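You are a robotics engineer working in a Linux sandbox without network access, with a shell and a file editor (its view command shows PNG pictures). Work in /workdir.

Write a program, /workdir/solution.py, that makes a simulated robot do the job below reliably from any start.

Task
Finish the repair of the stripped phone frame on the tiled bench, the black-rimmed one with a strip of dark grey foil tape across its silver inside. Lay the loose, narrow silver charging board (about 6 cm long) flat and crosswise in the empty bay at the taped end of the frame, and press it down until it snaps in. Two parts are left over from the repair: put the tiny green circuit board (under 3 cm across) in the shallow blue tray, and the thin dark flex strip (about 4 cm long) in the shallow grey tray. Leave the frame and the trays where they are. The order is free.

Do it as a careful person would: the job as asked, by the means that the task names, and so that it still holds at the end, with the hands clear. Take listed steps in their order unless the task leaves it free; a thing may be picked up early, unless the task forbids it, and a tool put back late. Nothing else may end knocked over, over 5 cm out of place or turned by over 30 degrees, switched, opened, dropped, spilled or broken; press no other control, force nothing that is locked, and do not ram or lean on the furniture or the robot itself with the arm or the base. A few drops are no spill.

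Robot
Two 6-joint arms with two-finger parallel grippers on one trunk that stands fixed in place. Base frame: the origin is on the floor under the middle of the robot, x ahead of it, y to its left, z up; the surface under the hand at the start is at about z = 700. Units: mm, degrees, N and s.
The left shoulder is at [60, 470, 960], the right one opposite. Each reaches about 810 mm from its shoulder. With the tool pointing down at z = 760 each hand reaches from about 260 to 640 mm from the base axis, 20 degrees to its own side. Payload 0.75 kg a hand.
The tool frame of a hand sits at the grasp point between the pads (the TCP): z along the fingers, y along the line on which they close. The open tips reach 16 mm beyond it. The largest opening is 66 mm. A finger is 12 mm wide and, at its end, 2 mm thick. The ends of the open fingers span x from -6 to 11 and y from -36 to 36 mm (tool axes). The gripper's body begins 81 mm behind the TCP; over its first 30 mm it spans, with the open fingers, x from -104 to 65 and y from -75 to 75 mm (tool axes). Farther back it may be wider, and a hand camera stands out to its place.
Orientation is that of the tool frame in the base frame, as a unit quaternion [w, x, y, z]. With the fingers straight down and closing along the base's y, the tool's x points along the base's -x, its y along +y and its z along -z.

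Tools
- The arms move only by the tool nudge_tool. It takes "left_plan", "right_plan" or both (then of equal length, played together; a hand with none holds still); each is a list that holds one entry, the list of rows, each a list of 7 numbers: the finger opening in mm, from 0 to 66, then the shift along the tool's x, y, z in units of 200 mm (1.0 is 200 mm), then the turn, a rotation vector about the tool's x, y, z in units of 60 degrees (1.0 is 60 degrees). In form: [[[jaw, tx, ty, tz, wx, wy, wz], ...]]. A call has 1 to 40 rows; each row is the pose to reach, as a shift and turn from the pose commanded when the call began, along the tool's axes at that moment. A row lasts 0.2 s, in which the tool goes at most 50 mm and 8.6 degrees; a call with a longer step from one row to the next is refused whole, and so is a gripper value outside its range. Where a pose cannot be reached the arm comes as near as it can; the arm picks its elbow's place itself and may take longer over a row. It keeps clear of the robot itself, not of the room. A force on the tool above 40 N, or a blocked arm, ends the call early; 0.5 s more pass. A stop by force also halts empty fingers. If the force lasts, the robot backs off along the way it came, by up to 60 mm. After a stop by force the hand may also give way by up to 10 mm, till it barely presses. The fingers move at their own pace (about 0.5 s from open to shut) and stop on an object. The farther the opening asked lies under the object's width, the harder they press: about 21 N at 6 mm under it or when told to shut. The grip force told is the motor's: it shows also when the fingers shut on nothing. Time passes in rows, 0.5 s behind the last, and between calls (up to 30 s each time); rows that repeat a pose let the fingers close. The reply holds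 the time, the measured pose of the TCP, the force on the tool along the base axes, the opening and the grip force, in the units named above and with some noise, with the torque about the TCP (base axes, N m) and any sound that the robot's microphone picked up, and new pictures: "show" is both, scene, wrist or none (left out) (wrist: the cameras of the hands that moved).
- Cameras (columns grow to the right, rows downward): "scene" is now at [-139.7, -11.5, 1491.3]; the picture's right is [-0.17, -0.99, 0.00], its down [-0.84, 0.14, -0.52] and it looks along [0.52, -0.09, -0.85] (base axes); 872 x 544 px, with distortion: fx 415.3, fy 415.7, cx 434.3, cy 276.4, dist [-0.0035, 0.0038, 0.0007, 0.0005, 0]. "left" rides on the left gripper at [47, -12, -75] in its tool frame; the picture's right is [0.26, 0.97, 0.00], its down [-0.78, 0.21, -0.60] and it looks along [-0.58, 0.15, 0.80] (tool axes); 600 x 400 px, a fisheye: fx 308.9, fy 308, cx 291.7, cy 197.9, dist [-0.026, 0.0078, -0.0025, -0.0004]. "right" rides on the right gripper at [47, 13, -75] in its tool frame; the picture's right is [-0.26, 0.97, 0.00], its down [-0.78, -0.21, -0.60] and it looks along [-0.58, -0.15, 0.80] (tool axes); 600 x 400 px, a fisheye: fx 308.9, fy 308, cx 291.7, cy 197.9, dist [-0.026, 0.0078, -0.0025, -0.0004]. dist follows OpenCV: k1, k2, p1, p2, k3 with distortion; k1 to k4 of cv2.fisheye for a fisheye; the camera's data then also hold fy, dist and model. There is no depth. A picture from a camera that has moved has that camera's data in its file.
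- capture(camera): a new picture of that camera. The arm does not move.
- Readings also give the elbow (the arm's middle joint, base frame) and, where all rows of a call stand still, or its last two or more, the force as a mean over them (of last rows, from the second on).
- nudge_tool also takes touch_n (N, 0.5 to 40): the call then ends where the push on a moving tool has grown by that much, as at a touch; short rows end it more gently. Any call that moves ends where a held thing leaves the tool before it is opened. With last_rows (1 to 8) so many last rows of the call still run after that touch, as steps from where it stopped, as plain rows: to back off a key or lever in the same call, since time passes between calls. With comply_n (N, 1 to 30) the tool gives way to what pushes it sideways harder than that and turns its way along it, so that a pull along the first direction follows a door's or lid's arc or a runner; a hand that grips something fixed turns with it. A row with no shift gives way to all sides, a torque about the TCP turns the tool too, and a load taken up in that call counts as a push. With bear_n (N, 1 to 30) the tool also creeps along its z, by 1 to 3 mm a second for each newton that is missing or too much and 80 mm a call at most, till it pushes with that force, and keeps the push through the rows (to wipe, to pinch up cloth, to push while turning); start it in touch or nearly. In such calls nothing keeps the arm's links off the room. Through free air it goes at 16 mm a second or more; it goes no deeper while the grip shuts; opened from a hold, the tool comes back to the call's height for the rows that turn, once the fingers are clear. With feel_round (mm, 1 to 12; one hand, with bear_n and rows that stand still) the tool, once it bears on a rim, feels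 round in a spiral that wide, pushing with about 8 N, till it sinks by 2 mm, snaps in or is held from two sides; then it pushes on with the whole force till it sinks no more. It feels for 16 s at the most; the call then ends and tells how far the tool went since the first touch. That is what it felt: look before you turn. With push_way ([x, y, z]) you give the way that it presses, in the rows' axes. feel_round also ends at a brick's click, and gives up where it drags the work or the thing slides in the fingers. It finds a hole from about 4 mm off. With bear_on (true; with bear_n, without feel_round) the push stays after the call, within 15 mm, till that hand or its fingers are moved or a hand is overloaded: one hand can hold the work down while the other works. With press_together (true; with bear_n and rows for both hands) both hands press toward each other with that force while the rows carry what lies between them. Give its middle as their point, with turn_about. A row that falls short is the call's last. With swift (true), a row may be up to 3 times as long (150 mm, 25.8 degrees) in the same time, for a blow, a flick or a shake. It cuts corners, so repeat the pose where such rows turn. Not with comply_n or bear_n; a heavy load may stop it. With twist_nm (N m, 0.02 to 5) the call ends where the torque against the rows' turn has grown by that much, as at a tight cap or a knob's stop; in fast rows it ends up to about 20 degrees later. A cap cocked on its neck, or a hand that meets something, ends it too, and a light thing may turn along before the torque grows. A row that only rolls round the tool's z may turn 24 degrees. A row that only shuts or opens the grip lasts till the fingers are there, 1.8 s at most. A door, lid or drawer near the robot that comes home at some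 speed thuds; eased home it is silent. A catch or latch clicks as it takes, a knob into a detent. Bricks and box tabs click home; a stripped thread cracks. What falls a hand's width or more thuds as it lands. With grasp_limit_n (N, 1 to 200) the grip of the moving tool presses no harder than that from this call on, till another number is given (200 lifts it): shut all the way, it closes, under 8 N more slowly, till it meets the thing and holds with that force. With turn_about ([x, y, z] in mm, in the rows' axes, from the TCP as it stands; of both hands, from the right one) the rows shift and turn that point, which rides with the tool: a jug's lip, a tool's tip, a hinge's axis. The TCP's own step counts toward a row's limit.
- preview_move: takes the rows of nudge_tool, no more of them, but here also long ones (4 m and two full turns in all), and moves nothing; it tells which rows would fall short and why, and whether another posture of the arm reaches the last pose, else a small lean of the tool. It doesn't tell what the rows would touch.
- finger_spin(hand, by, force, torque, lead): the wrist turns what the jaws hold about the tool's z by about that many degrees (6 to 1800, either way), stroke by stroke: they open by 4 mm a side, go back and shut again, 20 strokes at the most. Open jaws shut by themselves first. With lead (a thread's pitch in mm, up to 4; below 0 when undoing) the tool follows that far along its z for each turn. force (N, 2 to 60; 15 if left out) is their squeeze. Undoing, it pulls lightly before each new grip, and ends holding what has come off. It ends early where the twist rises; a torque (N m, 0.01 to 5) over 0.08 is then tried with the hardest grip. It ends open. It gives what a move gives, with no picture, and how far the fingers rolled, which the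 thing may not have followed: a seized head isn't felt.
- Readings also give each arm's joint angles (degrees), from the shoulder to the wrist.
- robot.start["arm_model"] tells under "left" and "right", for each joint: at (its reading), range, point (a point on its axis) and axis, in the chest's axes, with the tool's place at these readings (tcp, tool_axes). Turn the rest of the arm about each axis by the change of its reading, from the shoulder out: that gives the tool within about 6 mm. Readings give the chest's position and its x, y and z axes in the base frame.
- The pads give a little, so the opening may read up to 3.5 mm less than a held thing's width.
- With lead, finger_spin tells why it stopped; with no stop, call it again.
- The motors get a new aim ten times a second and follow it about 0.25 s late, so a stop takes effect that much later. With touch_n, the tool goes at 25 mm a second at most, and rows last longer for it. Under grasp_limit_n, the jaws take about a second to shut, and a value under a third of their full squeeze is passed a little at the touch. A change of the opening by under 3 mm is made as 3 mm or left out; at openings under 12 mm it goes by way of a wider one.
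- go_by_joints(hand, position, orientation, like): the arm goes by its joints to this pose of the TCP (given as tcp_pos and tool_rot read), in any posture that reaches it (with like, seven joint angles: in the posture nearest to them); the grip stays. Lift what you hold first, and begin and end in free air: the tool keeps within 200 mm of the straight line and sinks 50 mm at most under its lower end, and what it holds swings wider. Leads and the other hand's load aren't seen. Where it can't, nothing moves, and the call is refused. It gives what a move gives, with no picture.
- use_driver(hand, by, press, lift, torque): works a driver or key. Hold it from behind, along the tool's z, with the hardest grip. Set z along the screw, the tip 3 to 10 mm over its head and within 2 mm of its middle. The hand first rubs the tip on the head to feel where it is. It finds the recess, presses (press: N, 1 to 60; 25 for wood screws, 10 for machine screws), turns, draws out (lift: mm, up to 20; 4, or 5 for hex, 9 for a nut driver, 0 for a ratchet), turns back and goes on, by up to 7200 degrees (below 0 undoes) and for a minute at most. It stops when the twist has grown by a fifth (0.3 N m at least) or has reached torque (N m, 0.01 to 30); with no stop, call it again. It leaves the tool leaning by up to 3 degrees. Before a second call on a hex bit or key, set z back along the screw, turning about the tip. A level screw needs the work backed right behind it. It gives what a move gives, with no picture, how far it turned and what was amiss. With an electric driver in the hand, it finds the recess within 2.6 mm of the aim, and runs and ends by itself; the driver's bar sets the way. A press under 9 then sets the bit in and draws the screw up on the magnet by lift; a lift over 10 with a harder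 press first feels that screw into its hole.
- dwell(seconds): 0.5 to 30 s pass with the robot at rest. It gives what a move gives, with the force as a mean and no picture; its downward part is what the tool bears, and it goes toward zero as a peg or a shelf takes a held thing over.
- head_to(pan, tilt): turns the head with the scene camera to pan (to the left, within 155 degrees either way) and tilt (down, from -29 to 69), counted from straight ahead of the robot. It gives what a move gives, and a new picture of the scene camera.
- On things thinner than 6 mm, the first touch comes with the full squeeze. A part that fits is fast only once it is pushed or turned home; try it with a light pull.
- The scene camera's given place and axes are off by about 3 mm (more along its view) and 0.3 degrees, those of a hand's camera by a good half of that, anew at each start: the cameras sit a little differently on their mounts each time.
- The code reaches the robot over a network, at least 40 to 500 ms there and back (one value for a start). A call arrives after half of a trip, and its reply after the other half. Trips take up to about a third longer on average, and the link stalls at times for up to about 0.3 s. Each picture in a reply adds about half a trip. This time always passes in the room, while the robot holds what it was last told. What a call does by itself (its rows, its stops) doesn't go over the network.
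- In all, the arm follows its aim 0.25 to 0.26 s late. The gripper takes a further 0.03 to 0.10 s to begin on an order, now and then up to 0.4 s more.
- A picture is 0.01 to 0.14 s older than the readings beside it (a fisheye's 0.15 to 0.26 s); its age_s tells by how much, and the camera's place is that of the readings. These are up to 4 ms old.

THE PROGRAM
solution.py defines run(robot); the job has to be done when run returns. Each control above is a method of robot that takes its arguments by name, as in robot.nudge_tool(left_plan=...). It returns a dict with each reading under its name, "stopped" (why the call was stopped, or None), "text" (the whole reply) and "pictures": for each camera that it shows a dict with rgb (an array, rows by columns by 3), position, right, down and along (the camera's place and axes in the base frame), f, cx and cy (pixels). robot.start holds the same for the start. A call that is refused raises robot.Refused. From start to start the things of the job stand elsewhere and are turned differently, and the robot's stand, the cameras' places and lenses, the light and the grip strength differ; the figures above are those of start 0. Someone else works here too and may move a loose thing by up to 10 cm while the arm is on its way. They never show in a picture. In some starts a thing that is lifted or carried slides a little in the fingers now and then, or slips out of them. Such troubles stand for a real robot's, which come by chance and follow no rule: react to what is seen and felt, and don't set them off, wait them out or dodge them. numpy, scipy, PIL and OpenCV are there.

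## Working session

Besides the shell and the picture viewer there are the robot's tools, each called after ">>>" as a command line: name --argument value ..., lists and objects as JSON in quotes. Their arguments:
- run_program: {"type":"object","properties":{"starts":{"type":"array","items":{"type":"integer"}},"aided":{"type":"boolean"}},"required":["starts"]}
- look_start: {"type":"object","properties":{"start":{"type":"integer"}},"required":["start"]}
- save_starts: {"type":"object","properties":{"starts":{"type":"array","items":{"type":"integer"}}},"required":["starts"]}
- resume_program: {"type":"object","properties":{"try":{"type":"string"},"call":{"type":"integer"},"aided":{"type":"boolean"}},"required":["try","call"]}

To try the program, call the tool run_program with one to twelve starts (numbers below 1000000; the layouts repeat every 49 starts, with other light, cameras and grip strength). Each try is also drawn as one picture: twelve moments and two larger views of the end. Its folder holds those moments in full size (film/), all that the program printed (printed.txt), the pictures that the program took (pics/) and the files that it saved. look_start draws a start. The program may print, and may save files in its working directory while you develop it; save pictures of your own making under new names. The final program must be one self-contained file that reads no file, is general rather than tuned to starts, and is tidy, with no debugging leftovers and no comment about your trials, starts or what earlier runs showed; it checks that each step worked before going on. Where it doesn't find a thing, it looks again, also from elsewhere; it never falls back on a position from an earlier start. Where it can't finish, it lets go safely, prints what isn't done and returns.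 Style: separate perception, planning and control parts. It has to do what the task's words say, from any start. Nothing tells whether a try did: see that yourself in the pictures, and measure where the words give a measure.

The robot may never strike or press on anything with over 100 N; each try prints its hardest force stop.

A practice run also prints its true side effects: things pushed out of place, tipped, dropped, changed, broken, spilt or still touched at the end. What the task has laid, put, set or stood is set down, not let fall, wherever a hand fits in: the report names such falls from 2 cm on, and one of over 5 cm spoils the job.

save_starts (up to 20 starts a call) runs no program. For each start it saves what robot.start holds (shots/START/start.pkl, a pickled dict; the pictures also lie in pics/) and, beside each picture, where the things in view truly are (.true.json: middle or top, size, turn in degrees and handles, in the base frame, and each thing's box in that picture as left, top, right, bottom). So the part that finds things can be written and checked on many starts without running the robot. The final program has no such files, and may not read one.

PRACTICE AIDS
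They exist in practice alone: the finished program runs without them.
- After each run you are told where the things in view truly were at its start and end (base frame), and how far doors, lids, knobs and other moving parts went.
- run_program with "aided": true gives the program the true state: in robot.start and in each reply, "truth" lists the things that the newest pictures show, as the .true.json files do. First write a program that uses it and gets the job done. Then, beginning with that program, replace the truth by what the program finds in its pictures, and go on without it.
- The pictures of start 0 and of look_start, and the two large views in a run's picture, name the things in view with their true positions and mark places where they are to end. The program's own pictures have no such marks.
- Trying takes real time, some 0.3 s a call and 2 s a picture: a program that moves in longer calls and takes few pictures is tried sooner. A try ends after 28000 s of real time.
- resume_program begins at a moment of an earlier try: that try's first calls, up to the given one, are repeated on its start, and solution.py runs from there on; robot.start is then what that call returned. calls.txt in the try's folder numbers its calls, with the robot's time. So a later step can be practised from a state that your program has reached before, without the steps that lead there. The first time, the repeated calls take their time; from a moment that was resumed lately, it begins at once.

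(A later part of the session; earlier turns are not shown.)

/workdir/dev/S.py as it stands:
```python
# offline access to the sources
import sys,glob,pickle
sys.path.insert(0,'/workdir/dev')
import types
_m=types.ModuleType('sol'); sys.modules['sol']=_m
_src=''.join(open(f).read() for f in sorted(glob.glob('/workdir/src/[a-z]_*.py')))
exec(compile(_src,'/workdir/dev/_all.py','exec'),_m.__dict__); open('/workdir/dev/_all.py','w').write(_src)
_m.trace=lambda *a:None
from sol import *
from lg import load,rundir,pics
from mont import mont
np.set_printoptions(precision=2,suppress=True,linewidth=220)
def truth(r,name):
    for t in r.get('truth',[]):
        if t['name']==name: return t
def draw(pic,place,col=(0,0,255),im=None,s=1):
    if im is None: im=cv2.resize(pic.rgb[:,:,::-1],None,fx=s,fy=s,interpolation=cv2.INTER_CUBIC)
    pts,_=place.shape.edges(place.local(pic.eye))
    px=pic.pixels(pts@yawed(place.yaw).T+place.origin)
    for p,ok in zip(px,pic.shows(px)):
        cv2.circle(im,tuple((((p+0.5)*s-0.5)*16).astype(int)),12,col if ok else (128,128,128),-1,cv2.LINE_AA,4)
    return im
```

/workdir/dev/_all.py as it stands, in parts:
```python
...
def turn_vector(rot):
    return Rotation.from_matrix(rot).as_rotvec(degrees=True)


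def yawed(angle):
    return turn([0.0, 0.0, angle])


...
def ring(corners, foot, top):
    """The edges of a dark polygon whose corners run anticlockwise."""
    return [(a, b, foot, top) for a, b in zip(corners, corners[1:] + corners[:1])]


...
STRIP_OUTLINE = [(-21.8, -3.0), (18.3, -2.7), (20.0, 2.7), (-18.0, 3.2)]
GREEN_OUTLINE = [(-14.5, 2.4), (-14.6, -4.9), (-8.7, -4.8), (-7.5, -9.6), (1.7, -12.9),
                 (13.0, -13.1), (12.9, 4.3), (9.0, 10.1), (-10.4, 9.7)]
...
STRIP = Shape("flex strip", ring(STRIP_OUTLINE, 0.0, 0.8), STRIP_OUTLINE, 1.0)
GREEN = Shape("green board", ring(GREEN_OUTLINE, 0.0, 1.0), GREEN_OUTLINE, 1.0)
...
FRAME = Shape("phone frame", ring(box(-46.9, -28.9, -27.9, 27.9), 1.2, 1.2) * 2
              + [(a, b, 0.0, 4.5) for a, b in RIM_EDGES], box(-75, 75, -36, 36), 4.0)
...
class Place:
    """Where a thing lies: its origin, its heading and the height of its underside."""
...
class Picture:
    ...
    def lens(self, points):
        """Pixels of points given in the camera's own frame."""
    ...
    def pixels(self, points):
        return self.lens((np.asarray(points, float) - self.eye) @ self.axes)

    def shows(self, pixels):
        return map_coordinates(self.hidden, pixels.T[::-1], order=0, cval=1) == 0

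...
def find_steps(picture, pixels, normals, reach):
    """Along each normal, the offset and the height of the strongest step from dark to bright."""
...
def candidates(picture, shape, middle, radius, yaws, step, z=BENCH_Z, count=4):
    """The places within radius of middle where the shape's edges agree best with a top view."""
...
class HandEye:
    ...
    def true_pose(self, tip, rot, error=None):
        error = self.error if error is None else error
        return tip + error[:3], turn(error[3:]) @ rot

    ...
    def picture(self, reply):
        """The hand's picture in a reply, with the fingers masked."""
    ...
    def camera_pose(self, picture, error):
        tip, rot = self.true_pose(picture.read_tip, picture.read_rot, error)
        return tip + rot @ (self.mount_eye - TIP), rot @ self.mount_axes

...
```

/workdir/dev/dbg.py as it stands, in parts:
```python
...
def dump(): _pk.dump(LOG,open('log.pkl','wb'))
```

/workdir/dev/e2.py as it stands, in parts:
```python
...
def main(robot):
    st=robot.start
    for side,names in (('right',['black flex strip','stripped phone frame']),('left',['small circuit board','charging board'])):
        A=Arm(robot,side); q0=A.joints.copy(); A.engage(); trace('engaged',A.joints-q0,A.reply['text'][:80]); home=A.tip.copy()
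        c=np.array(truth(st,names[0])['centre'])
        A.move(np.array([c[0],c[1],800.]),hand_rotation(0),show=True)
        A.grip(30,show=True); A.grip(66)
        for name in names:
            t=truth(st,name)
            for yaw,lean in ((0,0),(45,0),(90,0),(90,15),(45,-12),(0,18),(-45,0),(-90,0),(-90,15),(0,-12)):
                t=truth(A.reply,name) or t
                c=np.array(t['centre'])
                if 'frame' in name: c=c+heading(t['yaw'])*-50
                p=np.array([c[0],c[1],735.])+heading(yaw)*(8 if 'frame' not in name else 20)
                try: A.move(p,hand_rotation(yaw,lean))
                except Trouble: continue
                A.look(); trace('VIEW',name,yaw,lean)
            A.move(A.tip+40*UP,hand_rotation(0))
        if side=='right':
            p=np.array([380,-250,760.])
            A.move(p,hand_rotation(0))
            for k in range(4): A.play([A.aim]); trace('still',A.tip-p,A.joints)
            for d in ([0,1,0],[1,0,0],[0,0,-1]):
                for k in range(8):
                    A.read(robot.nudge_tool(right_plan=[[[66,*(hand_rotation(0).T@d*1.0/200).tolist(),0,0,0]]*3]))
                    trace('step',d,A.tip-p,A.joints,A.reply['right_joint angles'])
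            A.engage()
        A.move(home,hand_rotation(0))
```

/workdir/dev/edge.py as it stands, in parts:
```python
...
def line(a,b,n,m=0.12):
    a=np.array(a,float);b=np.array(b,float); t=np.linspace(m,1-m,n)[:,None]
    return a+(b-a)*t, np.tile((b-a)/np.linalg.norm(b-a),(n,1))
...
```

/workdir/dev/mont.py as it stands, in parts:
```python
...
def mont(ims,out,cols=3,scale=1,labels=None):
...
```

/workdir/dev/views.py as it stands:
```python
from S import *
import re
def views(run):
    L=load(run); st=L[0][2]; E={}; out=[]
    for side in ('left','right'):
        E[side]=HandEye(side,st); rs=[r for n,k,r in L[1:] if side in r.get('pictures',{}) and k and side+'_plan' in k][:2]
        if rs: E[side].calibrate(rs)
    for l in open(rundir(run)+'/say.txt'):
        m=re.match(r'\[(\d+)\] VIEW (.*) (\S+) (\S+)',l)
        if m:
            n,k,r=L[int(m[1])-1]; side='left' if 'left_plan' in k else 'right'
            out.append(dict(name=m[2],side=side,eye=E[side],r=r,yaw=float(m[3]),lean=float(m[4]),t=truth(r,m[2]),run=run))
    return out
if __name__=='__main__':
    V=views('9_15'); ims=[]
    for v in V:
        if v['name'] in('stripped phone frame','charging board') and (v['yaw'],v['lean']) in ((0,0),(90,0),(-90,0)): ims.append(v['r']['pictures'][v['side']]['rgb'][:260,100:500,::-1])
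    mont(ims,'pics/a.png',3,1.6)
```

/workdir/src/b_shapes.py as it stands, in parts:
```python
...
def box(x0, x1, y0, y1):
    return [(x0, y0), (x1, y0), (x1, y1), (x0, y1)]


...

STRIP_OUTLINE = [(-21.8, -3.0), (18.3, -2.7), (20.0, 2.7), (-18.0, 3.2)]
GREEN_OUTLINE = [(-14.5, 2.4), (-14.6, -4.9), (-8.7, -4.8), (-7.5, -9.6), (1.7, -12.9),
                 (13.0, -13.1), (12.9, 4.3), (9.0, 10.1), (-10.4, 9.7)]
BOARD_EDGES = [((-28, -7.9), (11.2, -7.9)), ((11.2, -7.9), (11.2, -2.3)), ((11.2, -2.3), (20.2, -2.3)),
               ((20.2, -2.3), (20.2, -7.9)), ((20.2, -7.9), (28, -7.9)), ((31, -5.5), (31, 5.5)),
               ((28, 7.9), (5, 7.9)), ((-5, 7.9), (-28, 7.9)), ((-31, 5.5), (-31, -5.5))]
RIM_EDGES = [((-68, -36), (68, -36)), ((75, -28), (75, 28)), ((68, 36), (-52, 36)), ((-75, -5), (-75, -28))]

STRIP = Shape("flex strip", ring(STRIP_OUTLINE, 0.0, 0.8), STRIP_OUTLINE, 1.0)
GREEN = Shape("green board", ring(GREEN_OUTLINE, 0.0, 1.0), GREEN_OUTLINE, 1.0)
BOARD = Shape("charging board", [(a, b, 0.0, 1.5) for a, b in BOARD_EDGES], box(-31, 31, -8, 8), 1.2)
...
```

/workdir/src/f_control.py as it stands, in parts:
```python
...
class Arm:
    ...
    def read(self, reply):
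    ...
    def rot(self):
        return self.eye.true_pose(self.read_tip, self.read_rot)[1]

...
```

View /workdir/pics/a.png

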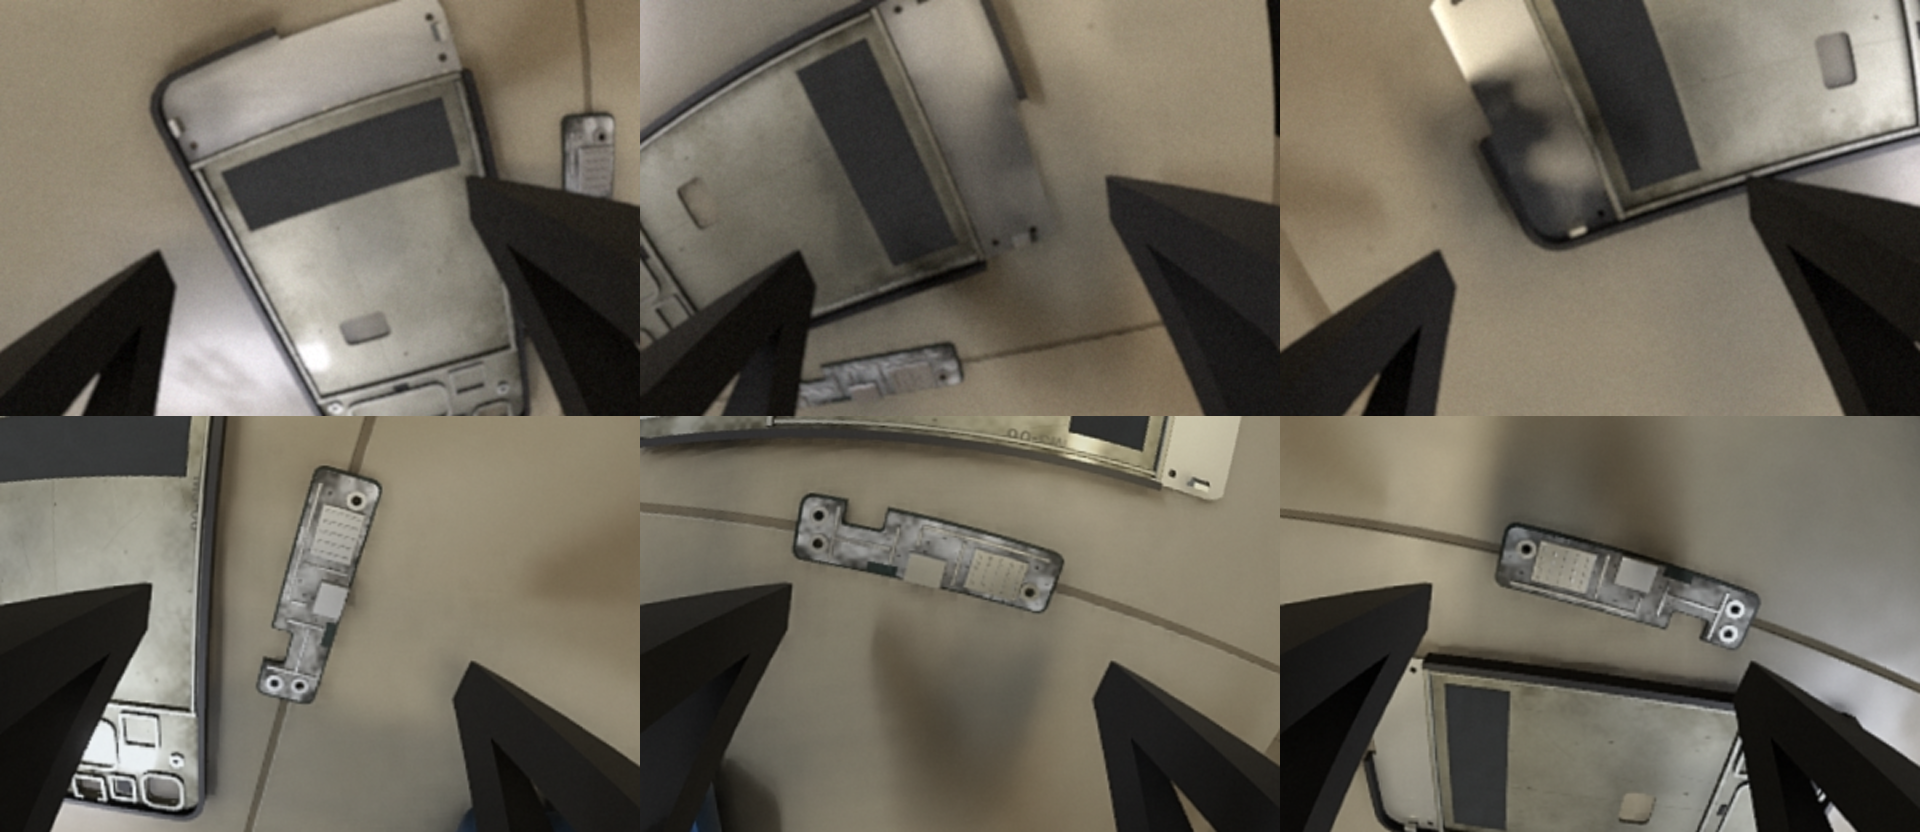

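```bash
cd /workdir; cat > dev/ba.py <<'E'
from views import *
from scipy.optimize import least_squares
import copy,sol
NAMES={'black flex strip':'STRIP','small circuit board':'GREEN','charging board':'BOARD','stripped phone frame':'FRAME'}
def prep(runs,name,shape):
    V=[]
    for run in runs:
        for v in views(run):
            if v['name']!=name or v['t'] is None: continue
            E=copy.deepcopy(v['eye']); pic=E.picture(v['r']); t=v['t']; best=None
            yaws=np.arange(0,360,6.) if shape is not FRAME else t['yaw']+np.arange(-8,9,2.)
            for g in candidates(pic,shape,t['centre'],25,yaws,1.0 if shape is not FRAME else 1.5):
                pl,fit=E.fit(pic,g,(9,6,4,3,2,1.5))
                if best is None or fit.matched>best[1].matched: best=(pl,fit)
            if best is None or best[1].matched<0.6 or best[1].seen<0.4: print('skip',run,v['yaw'],v['lean'],best and (best[1].matched,best[1].seen)); continue
            pl,fit=best; v.update(pic=pic,E=E,pl=pl,err=fit.values[:6].copy(),m=fit.matched,key=(run,round(t['centre'][0]/4),round(t['centre'][1]/4)))
            V.append(v)
    return V
def ba(V,edges,spacing,hidx,h0,iters=4):
    # edges: list of (a,b,footidx,topidx)
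    keys=sorted({v['key'] for v in V}); ne=len(edges); nh=len(h0)
    S=[]
    for k,(a,b,fi,ti) in enumerate(edges):
        a,b=np.array(a,float),np.array(b,float); L=np.linalg.norm(b-a); w=(b-a)/L; m=min(1.0,0.25*L)/L
        for s in np.linspace(m,1-m,max(3,int(L/spacing))): S.append([*(a+s*(b-a)),*w,k,s,fi,ti])
    S=np.array(S); K=S[:,4].astype(int); N=S[:,[3,2]]*[1,-1]
    obj={k:np.median([[v['pl'].x,v['pl'].y,v['pl'].yaw] for v in V if v['key']==k],0) for k in keys}
    x=np.r_[np.zeros(2*ne),h0,np.concatenate([np.r_[obj[k],np.zeros(6)] for k in keys]),np.zeros(6*len(V))]
    o1=2*ne+nh; o2=o1+9*len(keys)
    for i,v in enumerate(V):   # start from each view's own fit, moved onto the common place
        o=obj[v['key']]; pl=v['pl']; R=yawed(o[2]-pl.yaw); tip,rot=v['E'].true_pose(v['pic'].read_tip,v['pic'].read_rot,v['err'])
        tip=R@(tip-pl.origin)+[o[0],o[1],700]; x[o2+6*i:o2+6*i+6]=np.r_[tip-v['pic'].read_tip,turn_vector(R@rot@v['pic'].read_rot.T)]
    def proj(x,i,d=0):
        v=V[i]; o=x[o1+9*keys.index(v['key']):][:3]; eye,axes=v['E'].camera_pose(v['pic'],x[o2+6*i:o2+6*i+6])
        R=yawed(o[2]); org=np.array([o[0],o[1],700.]); le=(eye-org)@R
        off=x[2*K]*(1-S[:,5])+x[2*K+1]*S[:,5]; P=S[:,:2]+N*off[:,None]+d*S[:,2:4]; H=x[2*ne:o1]
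        out=((le[:2]-P)*N).sum(1)>0; z=np.where(out,H[S[:,6].astype(int)],H[S[:,7].astype(int)])
        return v['pic'].lens((np.c_[P,z]@R.T+org-eye)@axes)
    for it in range(iters):
        obs=[]
        for i,v in enumerate(V):
            px=proj(x,i); al=proj(x,i,0.1)-px; n=al[:,::-1]*[-1,1]/np.linalg.norm(al,axis=1,keepdims=True)
            off,hh=find_steps(v['pic'],px,n,3 if it<2 else 1.5); obs.append((px+off[:,None]*n,n,(v['pic'].shows(px)&(hh>4))*1.0))
        def res(x):
            r=[]
            for i,(f,n,w) in enumerate(obs):
                e=((proj(x,i)-f)*n).sum(1)/0.3; r.append(w*np.sign(e)*np.sqrt(np.log1p(e*e))*0.6)
            for i,v in enumerate(V): r.append((x[o2+6*i:o2+6*i+6]-x[o1+9*keys.index(v['key'])+3:][:6])/[1.2,1.2,1.5,.5,.5,.7])
            for j,k in enumerate(keys): r.append(x[o1+9*j+3:][:6]/[1,1,6,4,4,1])
            r+= [x[:2*ne]/2.0,(x[2*ne:o1]-h0)/np.array(hidx)]
            return np.concatenate(r)
        from scipy.sparse import lil_matrix
        n=len(S); m=len(res(x)); sp=lil_matrix((m,len(x))); sp[:,:o2]=1
        for i in range(len(V)): sp[i*n:(i+1)*n,o2+6*i:o2+6*i+6]=1; sp[len(V)*n+6*i:len(V)*n+6*i+6,o2+6*i:o2+6*i+6]=1
        from scipy.optimize._numdiff import approx_derivative
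        for _ in range(6):
            r=res(x); J=approx_derivative(res,x,method='2-point',abs_step=1e-4,sparsity=sp).toarray(); x=x-np.linalg.solve(J.T@J+1e-3*np.eye(len(x)),J.T@r)*0.8
    R=np.array([np.where(w>0,((proj(x,i)-f)*n).sum(1),np.nan) for i,(f,n,w) in enumerate(obs)])
    new=[]
    for k,(a,b,fi,ti) in enumerate(edges):
        a,b=np.array(a,float),np.array(b,float); w=(b-a)/np.linalg.norm(b-a); nn=w[::-1]*[1,-1]
        new.append((a+nn*x[2*k],b+nn*x[2*k+1])); print(k,*new[-1],'used',np.isfinite(R[:,K==k]).mean().round(2),'mad',np.nanmedian(abs(R[:,K==k])).round(2))
    print('heights',x[2*ne:o1])
    for j,k in enumerate(keys): print(k,x[o1+9*j:][:9],[ (v['t']['centre'],v['t']['yaw']) for v in V if v['key']==k][0])
    for i,v in enumerate(V):
        v['err']=x[o2+6*i:o2+6*i+6]; o=x[o1+9*keys.index(v['key']):][:3]; v['pl']=Place(v['pl'].shape,*o); v['pic'].eye,v['pic'].axes=v['E'].camera_pose(v['pic'],v['err'])
    return new
def corners(new):
    out=[]
    for (a,b),(c,d) in zip(new[-1:]+new[:-1],new):
        t=np.linalg.solve(np.c_[b-a,c-d],c-a); out.append(tuple(np.round(a+t[0]*(b-a),2).tolist()))
    return out
def mean_view(V,x0,x1,y0,y1,z,step,each=False):
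    xs,ys=np.meshgrid(np.arange(x0,x1,step),np.arange(y1,y0,-step)); acc=0;wt=0; ims=[]
    for v in V:
        P=np.dstack([xs,ys,np.full_like(xs,z)])@yawed(v['pl'].yaw).T+v['pl'].origin; at=v['pic'].pixels(P).astype(np.float32)
        c=cv2.remap(v['pic'].rgb,at,None,cv2.INTER_CUBIC).astype(float); w=(cv2.remap(v['pic'].hidden,at,None,cv2.INTER_NEAREST,borderValue=1)==0)[...,None]*1.0
        acc=acc+c*w; wt=wt+w; ims.append(np.ascontiguousarray((c*w).astype(np.uint8)[:,:,::-1]))
    return ims if each else np.ascontiguousarray((acc/np.maximum(wt,1e-6)).astype(np.uint8)[:,:,::-1])
def gridded(im,x0,y1,step,every=5):
    im=im.copy()
    for x in np.arange(np.ceil(x0/every)*every,x0+im.shape[1]*step,every):
        c=int(round((x-x0)/step)); cv2.line(im,(c,0),(c,10),(0,255,255)); cv2.putText(im,f'{x:.0f}',(c+2,22),0,0.4,(0,255,255))
    for y in np.arange(np.floor(y1/every)*every,y1-im.shape[0]*step,-every):
        r=int(round((y1-y)/step)); cv2.line(im,(0,r),(10,r),(0,255,255)); cv2.putText(im,f'{y:.0f}',(12,r+4),0,0.4,(0,255,255))
    return im
E
cat > dev/t.py <<'E'
from ba import *
ims=[]
for name,shape,out,h in (('small circuit board',GREEN,GREEN_OUTLINE,1.0),('black flex strip',STRIP,STRIP_OUTLINE,0.8)):
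    V=prep(['9_15','9_4'],name,shape); print(name,len(V))
    for rep in range(2):
        new=ba(V,[(a,b,0,1) for a,b,_,_ in ring(out,0,0)],0.8,[0.01,1.0],[0.0,h],3); out=corners(new)
    print(out)
    for v in V: print(v['run'],v['yaw'],v['lean'],v['err'])
    im=mean_view(V,-25,25,-17,17,h,0.06); 
    for p in out: cv2.circle(im,(int((p[0]+25)/0.06),int((17-p[1])/0.06)),3,(0,0,255),-1)
    ims.append(gridded(im,-25,17,0.06))
mont(ims,'pics/a.png',2)
E
time python3 dev/t.py
```

```text
small circuit board 20
0 [-14.55   2.4 ] [-14.37  -4.9 ] used 0.89 mad 0.06
1 [-14.6   -4.98] [-8.71 -4.38] used 0.96 mad 0.06
2 [-8.71 -4.8 ] [-7.59 -9.62] used 0.92 mad 0.06
3 [-7.52 -9.67] [  1.72 -12.84] used 0.92 mad 0.05
4 [  1.7  -12.72] [ 13.   -12.83] used 0.9 mad 0.07
5 [ 12.39 -13.1 ] [12.43  4.3 ] used 0.86 mad 0.06
6 [12.82  4.25] [ 9.04 10.13] used 0.82 mad 0.09
7 [ 9.   10.14] [-10.39   9.44] used 0.87 mad 0.08
8 [-10.14   9.55] [-14.3    2.29] used 0.93 mad 0.07
heights [-0.    1.19]
('9_15', 80, 46) [320.19 188.11  41.66   0.12   0.15   0.55  -2.     0.46  -0.47] ([320.0, 182.0, 701.0], 50.0)
('9_4', 130, 91) [516.14 365.88  96.43   0.13   0.11  -0.2    0.81  -0.61  -0.9 ] ([518.0, 365.0, 701.0], 102.0)
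0 [-14.61   1.88] [-14.42  -4.96] used 0.92 mad 0.06
1 [-14.37  -4.92] [-8.8  -4.36] used 0.98 mad 0.07
2 [-8.86 -4.4 ] [-7.62 -9.66] used 0.98 mad 0.07
3 [-7.57 -9.63] [  1.38 -12.71] used 0.89 mad 0.06
4 [  1.38 -12.67] [ 12.39 -12.76] used 0.88 mad 0.06
5 [ 12.34 -12.82] [12.34  4.86] used 0.89 mad 0.07
6 [12.4   4.84] [ 8.99 10.11] used 0.84 mad 0.07
7 [ 9.03 10.2 ] [-10.2    9.47] used 0.88 mad 0.08
8 [-10.27   9.48] [-14.6    1.91] used 0.94 mad 0.06
heights [-0.    1.21]
('9_15', 80, 46) [320.26 188.15  41.58   0.12   0.14   0.5   -1.92   0.44  -0.48] ([320.0, 182.0, 701.0], 50.0)
('9_4', 130, 91) [516.2  365.92  96.34   0.13   0.11  -0.23   0.74  -0.7   -0.9 ] ([518.0, 365.0, 701.0], 102.0)
[(-14.61, 1.89), (-14.42, -4.93), (-8.87, -4.36), (-7.63, -9.61), (1.27, -12.67), (12.34, -12.76), (12.34, 4.94), (8.93, 10.2), (-10.28, 9.47)]
9_15 0.0 0.0 [ 0.11 -0.7   0.59 -1.93  0.39 -0.48]
9_15 45.0 0.0 [ 0.23  0.38  0.8  -1.9   0.49 -0.48]
9_15 90.0 0.0 [ 0.01  0.68  0.9  -1.99  0.45 -0.48]
9_15 90.0 15.0 [-4.73  0.14 -1.67 -2.07  1.3  -0.83]
9_15 45.0 -12.0 [ 4.11  0.06  1.8  -1.92  0.03 -0.14]
9_15 0.0 18.0 [-2.63  3.03 -0.92 -1.54  0.54 -0.58]
9_15 -45.0 0.0 [-0.26 -0.98  0.35 -1.88  0.45 -0.62]
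9_15 -90.0 0.0 [-1.08 -0.77  0.6  -2.05  0.64 -0.64]
9_15 -90.0 15.0 [ 4.85  2.06  2.03 -1.78 -0.2  -0.29]
9_15 0.0 -12.0 [ 0.8  -2.34  0.61 -2.18  0.35 -0.49]
9_4 0.0 0.0 [ 0.9  -0.28  0.28  0.55 -0.86 -1.1 ]
9_4 45.0 0.0 [-0.03  0.6   0.04  0.7  -0.66 -0.96]
9_4 90.0 0.0 [-0.38  0.54  0.12  0.74 -0.59 -0.86]
9_4 90.0 15.0 [ 0.53  0.39  0.31  0.73 -0.53 -1.03]
9_4 45.0 -12.0 [-0.41  1.21 -0.88  0.84 -0.7  -0.8 ]
9_4 0.0 18.0 [ 0.37 -1.3   0.48  0.77 -0.68 -1.04]
9_4 -45.0 0.0 [ 0.76 -0.14 -0.55  0.76 -0.76 -0.91]
9_4 -90.0 0.0 [ 0.03 -0.57 -0.26  0.75 -0.7  -0.81]
9_4 -90.0 15.0 [-0.77 -0.13 -0.8   0.74 -0.77 -0.92]
9_4 0.0 -12.0 [ 0.5   0.94 -1.05  0.8  -0.71 -0.97]
black flex strip 20
0 [-21.8   -3.06] [18.3  -2.82] used 0.87 mad 0.09
1 [18.28 -2.69] [20.14  2.66] used 0.85 mad 0.08
2 [20.    2.54] [-18.     3.32] used 0.87 mad 0.08
3 [-17.83   3.1 ] [-21.63  -3.11] used 0.84 mad 0.07
heights [-0.    1.33]
('9_15', 94, -60) [ 374.97 -239.2   298.75    0.21    0.1     0.61   -1.47    0.14   -0.32] ([375.0, -238.0, 701.0], -36.0)
('9_4', 102, -35) [ 406.16 -141.49  234.99    0.2     0.09   -0.43    2.65    1.83   -0.12] ([407.0, -140.0, 701.0], -104.0)
0 [-21.59  -3.16] [18.23 -3.  ] used 0.88 mad 0.09
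1 [18.31 -2.85] [20.2   2.51] used 0.9 mad 0.06
2 [20.1   2.36] [-17.7   3.2] used 0.88 mad 0.08
3 [-17.61   3.25] [-21.53  -3.1 ] used 0.88 mad 0.07
heights [-0.    1.34]
('9_15', 94, -60) [ 374.88 -239.17  298.84    0.21    0.1     0.58   -1.66    0.5    -0.32] ([375.0, -238.0, 701.0], -36.0)
('9_4', 102, -35) [ 406.27 -141.54  235.1     0.2     0.09   -0.38    2.62    1.95   -0.13] ([407.0, -140.0, 701.0], -104.0)
[(-21.56, -3.16), (18.26, -3.0), (20.15, 2.36), (-17.64, 3.2)]
9_15 0.0 0.0 [ 0.36 -0.23 -0.2  -1.64  0.5  -0.34]
9_15 45.0 0.0 [ 0.2   0.03  0.54 -1.64  0.48 -0.41]
9_15 90.0 0.0 [ 0.43  0.33  1.27 -1.67  0.47 -0.29]
9_15 90.0 15.0 [-2.16  0.15  0.68 -1.77  0.54 -0.32]
9_15 45.0 -12.0 [ 1.31 -0.56  0.61 -1.71  0.47 -0.4 ]
9_15 0.0 18.0 [ 0.65  2.58  0.18 -1.6   0.46 -0.33]
9_15 -45.0 0.0 [-0.   -0.13  0.54 -1.64  0.54 -0.31]
9_15 -90.0 0.0 [-0.17  0.18  0.87 -1.57  0.59 -0.28]
9_15 -90.0 15.0 [ 1.54  0.13  1.56 -1.69  0.36 -0.3 ]
9_15 0.0 -12.0 [ 0.27 -1.38 -0.18 -1.71  0.63 -0.38]
9_4 0.0 0.0 [ 0.59  0.18 -0.54  2.7   1.93 -0.22]
9_4 45.0 0.0 [ 0.13  0.56  0.07  2.65  2.   -0.14]
9_4 90.0 0.0 [-0.61  0.34  0.61  2.76  1.95 -0.05]
9_4 90.0 15.0 [ 1.26 -0.74  0.92  2.63  1.81 -0.43]
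9_4 45.0 -12.0 [-0.37  0.94 -1.03  2.69  1.95  0.01]
9_4 0.0 18.0 [-0.48 -0.06 -0.51  2.77  2.01 -0.11]
9_4 -45.0 0.0 [ 0.77 -0.15 -0.87  2.57  1.92 -0.21]
9_4 -90.0 0.0 [ 0.67 -0.47 -0.26  2.42  2.03 -0.2 ]
9_4 -90.0 15.0 [-0.56 -0.07 -1.22  2.46  2.07  0.13]
9_4 0.0 -12.0 [ 0.84  0.53 -0.98  2.63  1.87 -0.11]
real	0m14.011s
user	0m20.279s
sys	0m0.591s
```

View /workdir/pics/a.png

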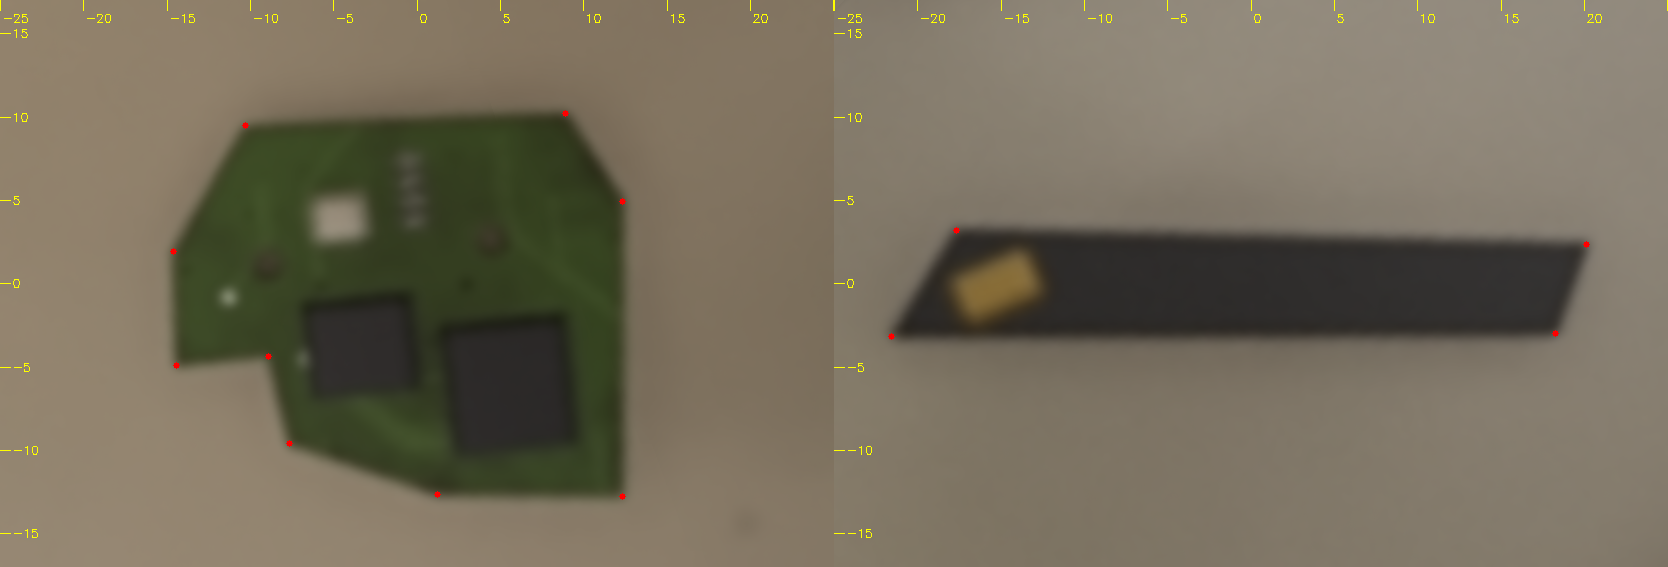

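```bash
cd /workdir; python3 - <<'E'
s=open('src/b_shapes.py').read()
a=s.index("STRIP_OUTLINE = "); b=s.index("BOARD_EDGES = ")
s=s[:a]+'''STRIP_OUTLINE = [(-21.56, -3.16), (18.26, -3.0), (20.15, 2.36), (-17.64, 3.2)]
GREEN_OUTLINE = [(-14.61, 1.89), (-14.42, -4.93), (-8.87, -4.36), (-7.63, -9.61), (1.27, -12.67),
                 (12.34, -12.76), (12.34, 4.94), (8.93, 10.2), (-10.28, 9.47)]
'''+s[b:]
s=s.replace("ring(STRIP_OUTLINE, 0.0, 0.8)","ring(STRIP_OUTLINE, 0.0, 1.3)").replace("ring(GREEN_OUTLINE, 0.0, 1.0)","ring(GREEN_OUTLINE, 0.0, 1.2)")
open('src/b_shapes.py','w').write(s)
E
cat > dev/t.py <<'E'
from ba import *
V=prep(['9_15','9_4'],'charging board',BOARD); print(len(V))
print([round(v['pl'].yaw) for v in V])
new=ba(V,[(a,b,0,1) for a,b in BOARD_EDGES],1.0,[0.01,1.0],[0.0,1.5],4)
im1=gridded(mean_view(V,-42,42,-12,12,1.5,0.06),-42,12,0.06)
V=prep(['9_15','9_4'],'stripped phone frame',FRAME); print(len(V))
ed=[(a,b,0,0) for a,b,_,_ in ring(box(-46.9, -28.9, -27.9, 27.9),0,0)]+[(a,b,1,2) for a,b in RIM_EDGES]
new=ba(V,ed,2.0,[0.2,0.01,1.0],[1.5,0.0,4.5],4)
for v in V: print(v['run'],v['yaw'],v['lean'],v['err'],v['m'])
im2=[gridded(mean_view(V,-78,-25,-40,40,z,0.09),-78,40,0.09) for z in (1.5,3.0,4.5)]
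pickle.dump([(v['pic'],v['pl']) for v in V],open('dev/tmp.pkl','wb'))
mont([np.hstack(im2),im1],'pics/a.png',1)
E
time python3 dev/t.py
```

```text
skip 9_15 0.0 0.0 (np.float64(0.25688073394495414), np.float64(1.0))
skip 9_15 90.0 0.0 (np.float64(0.5779816513761468), np.float64(1.0))
skip 9_15 90.0 15.0 (np.float64(0.5645161290322581), np.float64(0.5688073394495413))
skip 9_15 45.0 -12.0 (np.float64(0.5048543689320388), np.float64(0.944954128440367))
skip 9_15 0.0 18.0 (np.float64(0.37894736842105264), np.float64(0.8715596330275229))
skip 9_15 -45.0 0.0 (np.float64(0.21100917431192662), np.float64(1.0))
skip 9_15 -90.0 0.0 (np.float64(0.3302752293577982), np.float64(1.0))
skip 9_15 -90.0 15.0 (np.float64(0.3619047619047619), np.float64(0.963302752293578))
skip 9_15 0.0 -12.0 (np.float64(0.2755102040816326), np.float64(0.8990825688073395))
skip 9_4 0.0 0.0 (np.float64(0.5443037974683544), np.float64(0.7247706422018348))
skip 9_4 45.0 -12.0 (np.float64(0.2018348623853211), np.float64(1.0))
skip 9_4 0.0 18.0 (np.float64(0.1834862385321101), np.float64(1.0))
skip 9_4 -45.0 0.0 (np.float64(0.5688073394495413), np.float64(1.0))
skip 9_4 -90.0 0.0 (np.float64(0.5779816513761468), np.float64(1.0))
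skip 9_4 -90.0 15.0 (np.float64(0.5321100917431193), np.float64(1.0))
skip 9_4 0.0 -12.0 (np.float64(0.1834862385321101), np.float64(1.0))
4
[180, 3, 2, 3]
0 [-28.    -8.19] [11.2  -8.03] used 0.88 mad 0.07
1 [11.48 -7.9 ] [11.68 -2.3 ] used 0.95 mad 0.2
2 [11.2  -2.69] [20.2  -2.57] used 0.67 mad 0.11
3 [19.82 -2.3 ] [20.16 -7.9 ] used 0.65 mad 0.08
4 [20.2  -7.94] [28.   -7.97] used 0.82 mad 0.04
5 [31.06 -5.5 ] [31.01  5.5 ] used 0.93 mad 0.07
6 [28.    8.35] [5.   8.01] used 0.84 mad 0.18
7 [-5.    8.14] [-28.    8.2] used 0.77 mad 0.12
8 [-31.26   5.5 ] [-31.21  -5.5 ] used 0.89 mad 0.11
heights [0.   0.81]
('9_15', 92, 8) [372.88  34.06 179.77   0.01   0.03   0.81  -2.03  -0.75   0.  ] ([370.0, 30.0, 702.0], -90.0)
('9_4', 105, 32) [420.07 129.79   1.44   0.04   0.09  -1.43  -0.35  -1.19   0.01] ([420.0, 130.0, 702.0], -90.0)
10
0 [-46.9  -28.23] [-28.9  -28.17] used 0.72 mad 0.08
1 [-29.08 -27.9 ] [-28.83  27.9 ] used 0.8 mad 0.08
2 [-28.9  28. ] [-46.9   28.01] used 0.68 mad 0.08
3 [-46.97  27.9 ] [-47.09 -27.9 ] used 0.77 mad 0.11
4 [-68.   -36.37] [ 68.   -36.08] used 0.62 mad 0.11
5 [ 74.68 -28.  ] [75.61 28.  ] used 0.47 mad 0.06
6 [68.   36.18] [-52.    36.26] used 0.39 mad 0.09
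7 [-75.23  -5.  ] [-75.16 -28.  ] used 0.66 mad 0.1
heights [1.45 0.   4.6 ]
('9_15', 95, -8) [380.8  -30.35   7.28   0.19   0.21  -0.08  -0.15  -1.19   0.67] ([381.0, -30.0, 703.0], 8.0)
9_15 0.0 0.0 [ 0.9   0.06 -0.32 -0.18 -1.05  0.76] 0.8208955223880597
9_15 45.0 0.0 [ 0.95  0.24 -0.2   0.01 -1.08  0.71] 0.8682170542635659
9_15 90.0 0.0 [ 0.86  0.6  -0.18  0.01 -1.05  0.75] 0.90625
9_15 90.0 15.0 [-1.08  0.52 -1.13 -0.08 -0.9   0.82] 0.8174603174603174
9_15 45.0 -12.0 [ 1.47  0.08 -0.39 -0.02 -1.15  0.36] 0.7734375
9_15 0.0 18.0 [-1.41  1.7   3.44 -0.43 -0.37  1.08] 0.6102941176470589
9_15 -45.0 0.0 [-0.04 -0.29 -0.56 -0.28 -0.81  0.82] 0.7016129032258065
9_15 -90.0 0.0 [-0.67  0.09 -0.51 -0.08 -2.32  0.6 ] 0.7191011235955056
9_15 -90.0 15.0 [ 0.65  0.34  0.28 -0.14 -2.19  0.42] 0.735632183908046
9_15 0.0 -12.0 [ 0.53 -0.89 -1.28 -0.3  -0.98  0.68] 0.8444444444444444
real	0m8.188s
user	0m9.507s
sys	0m0.531s
```

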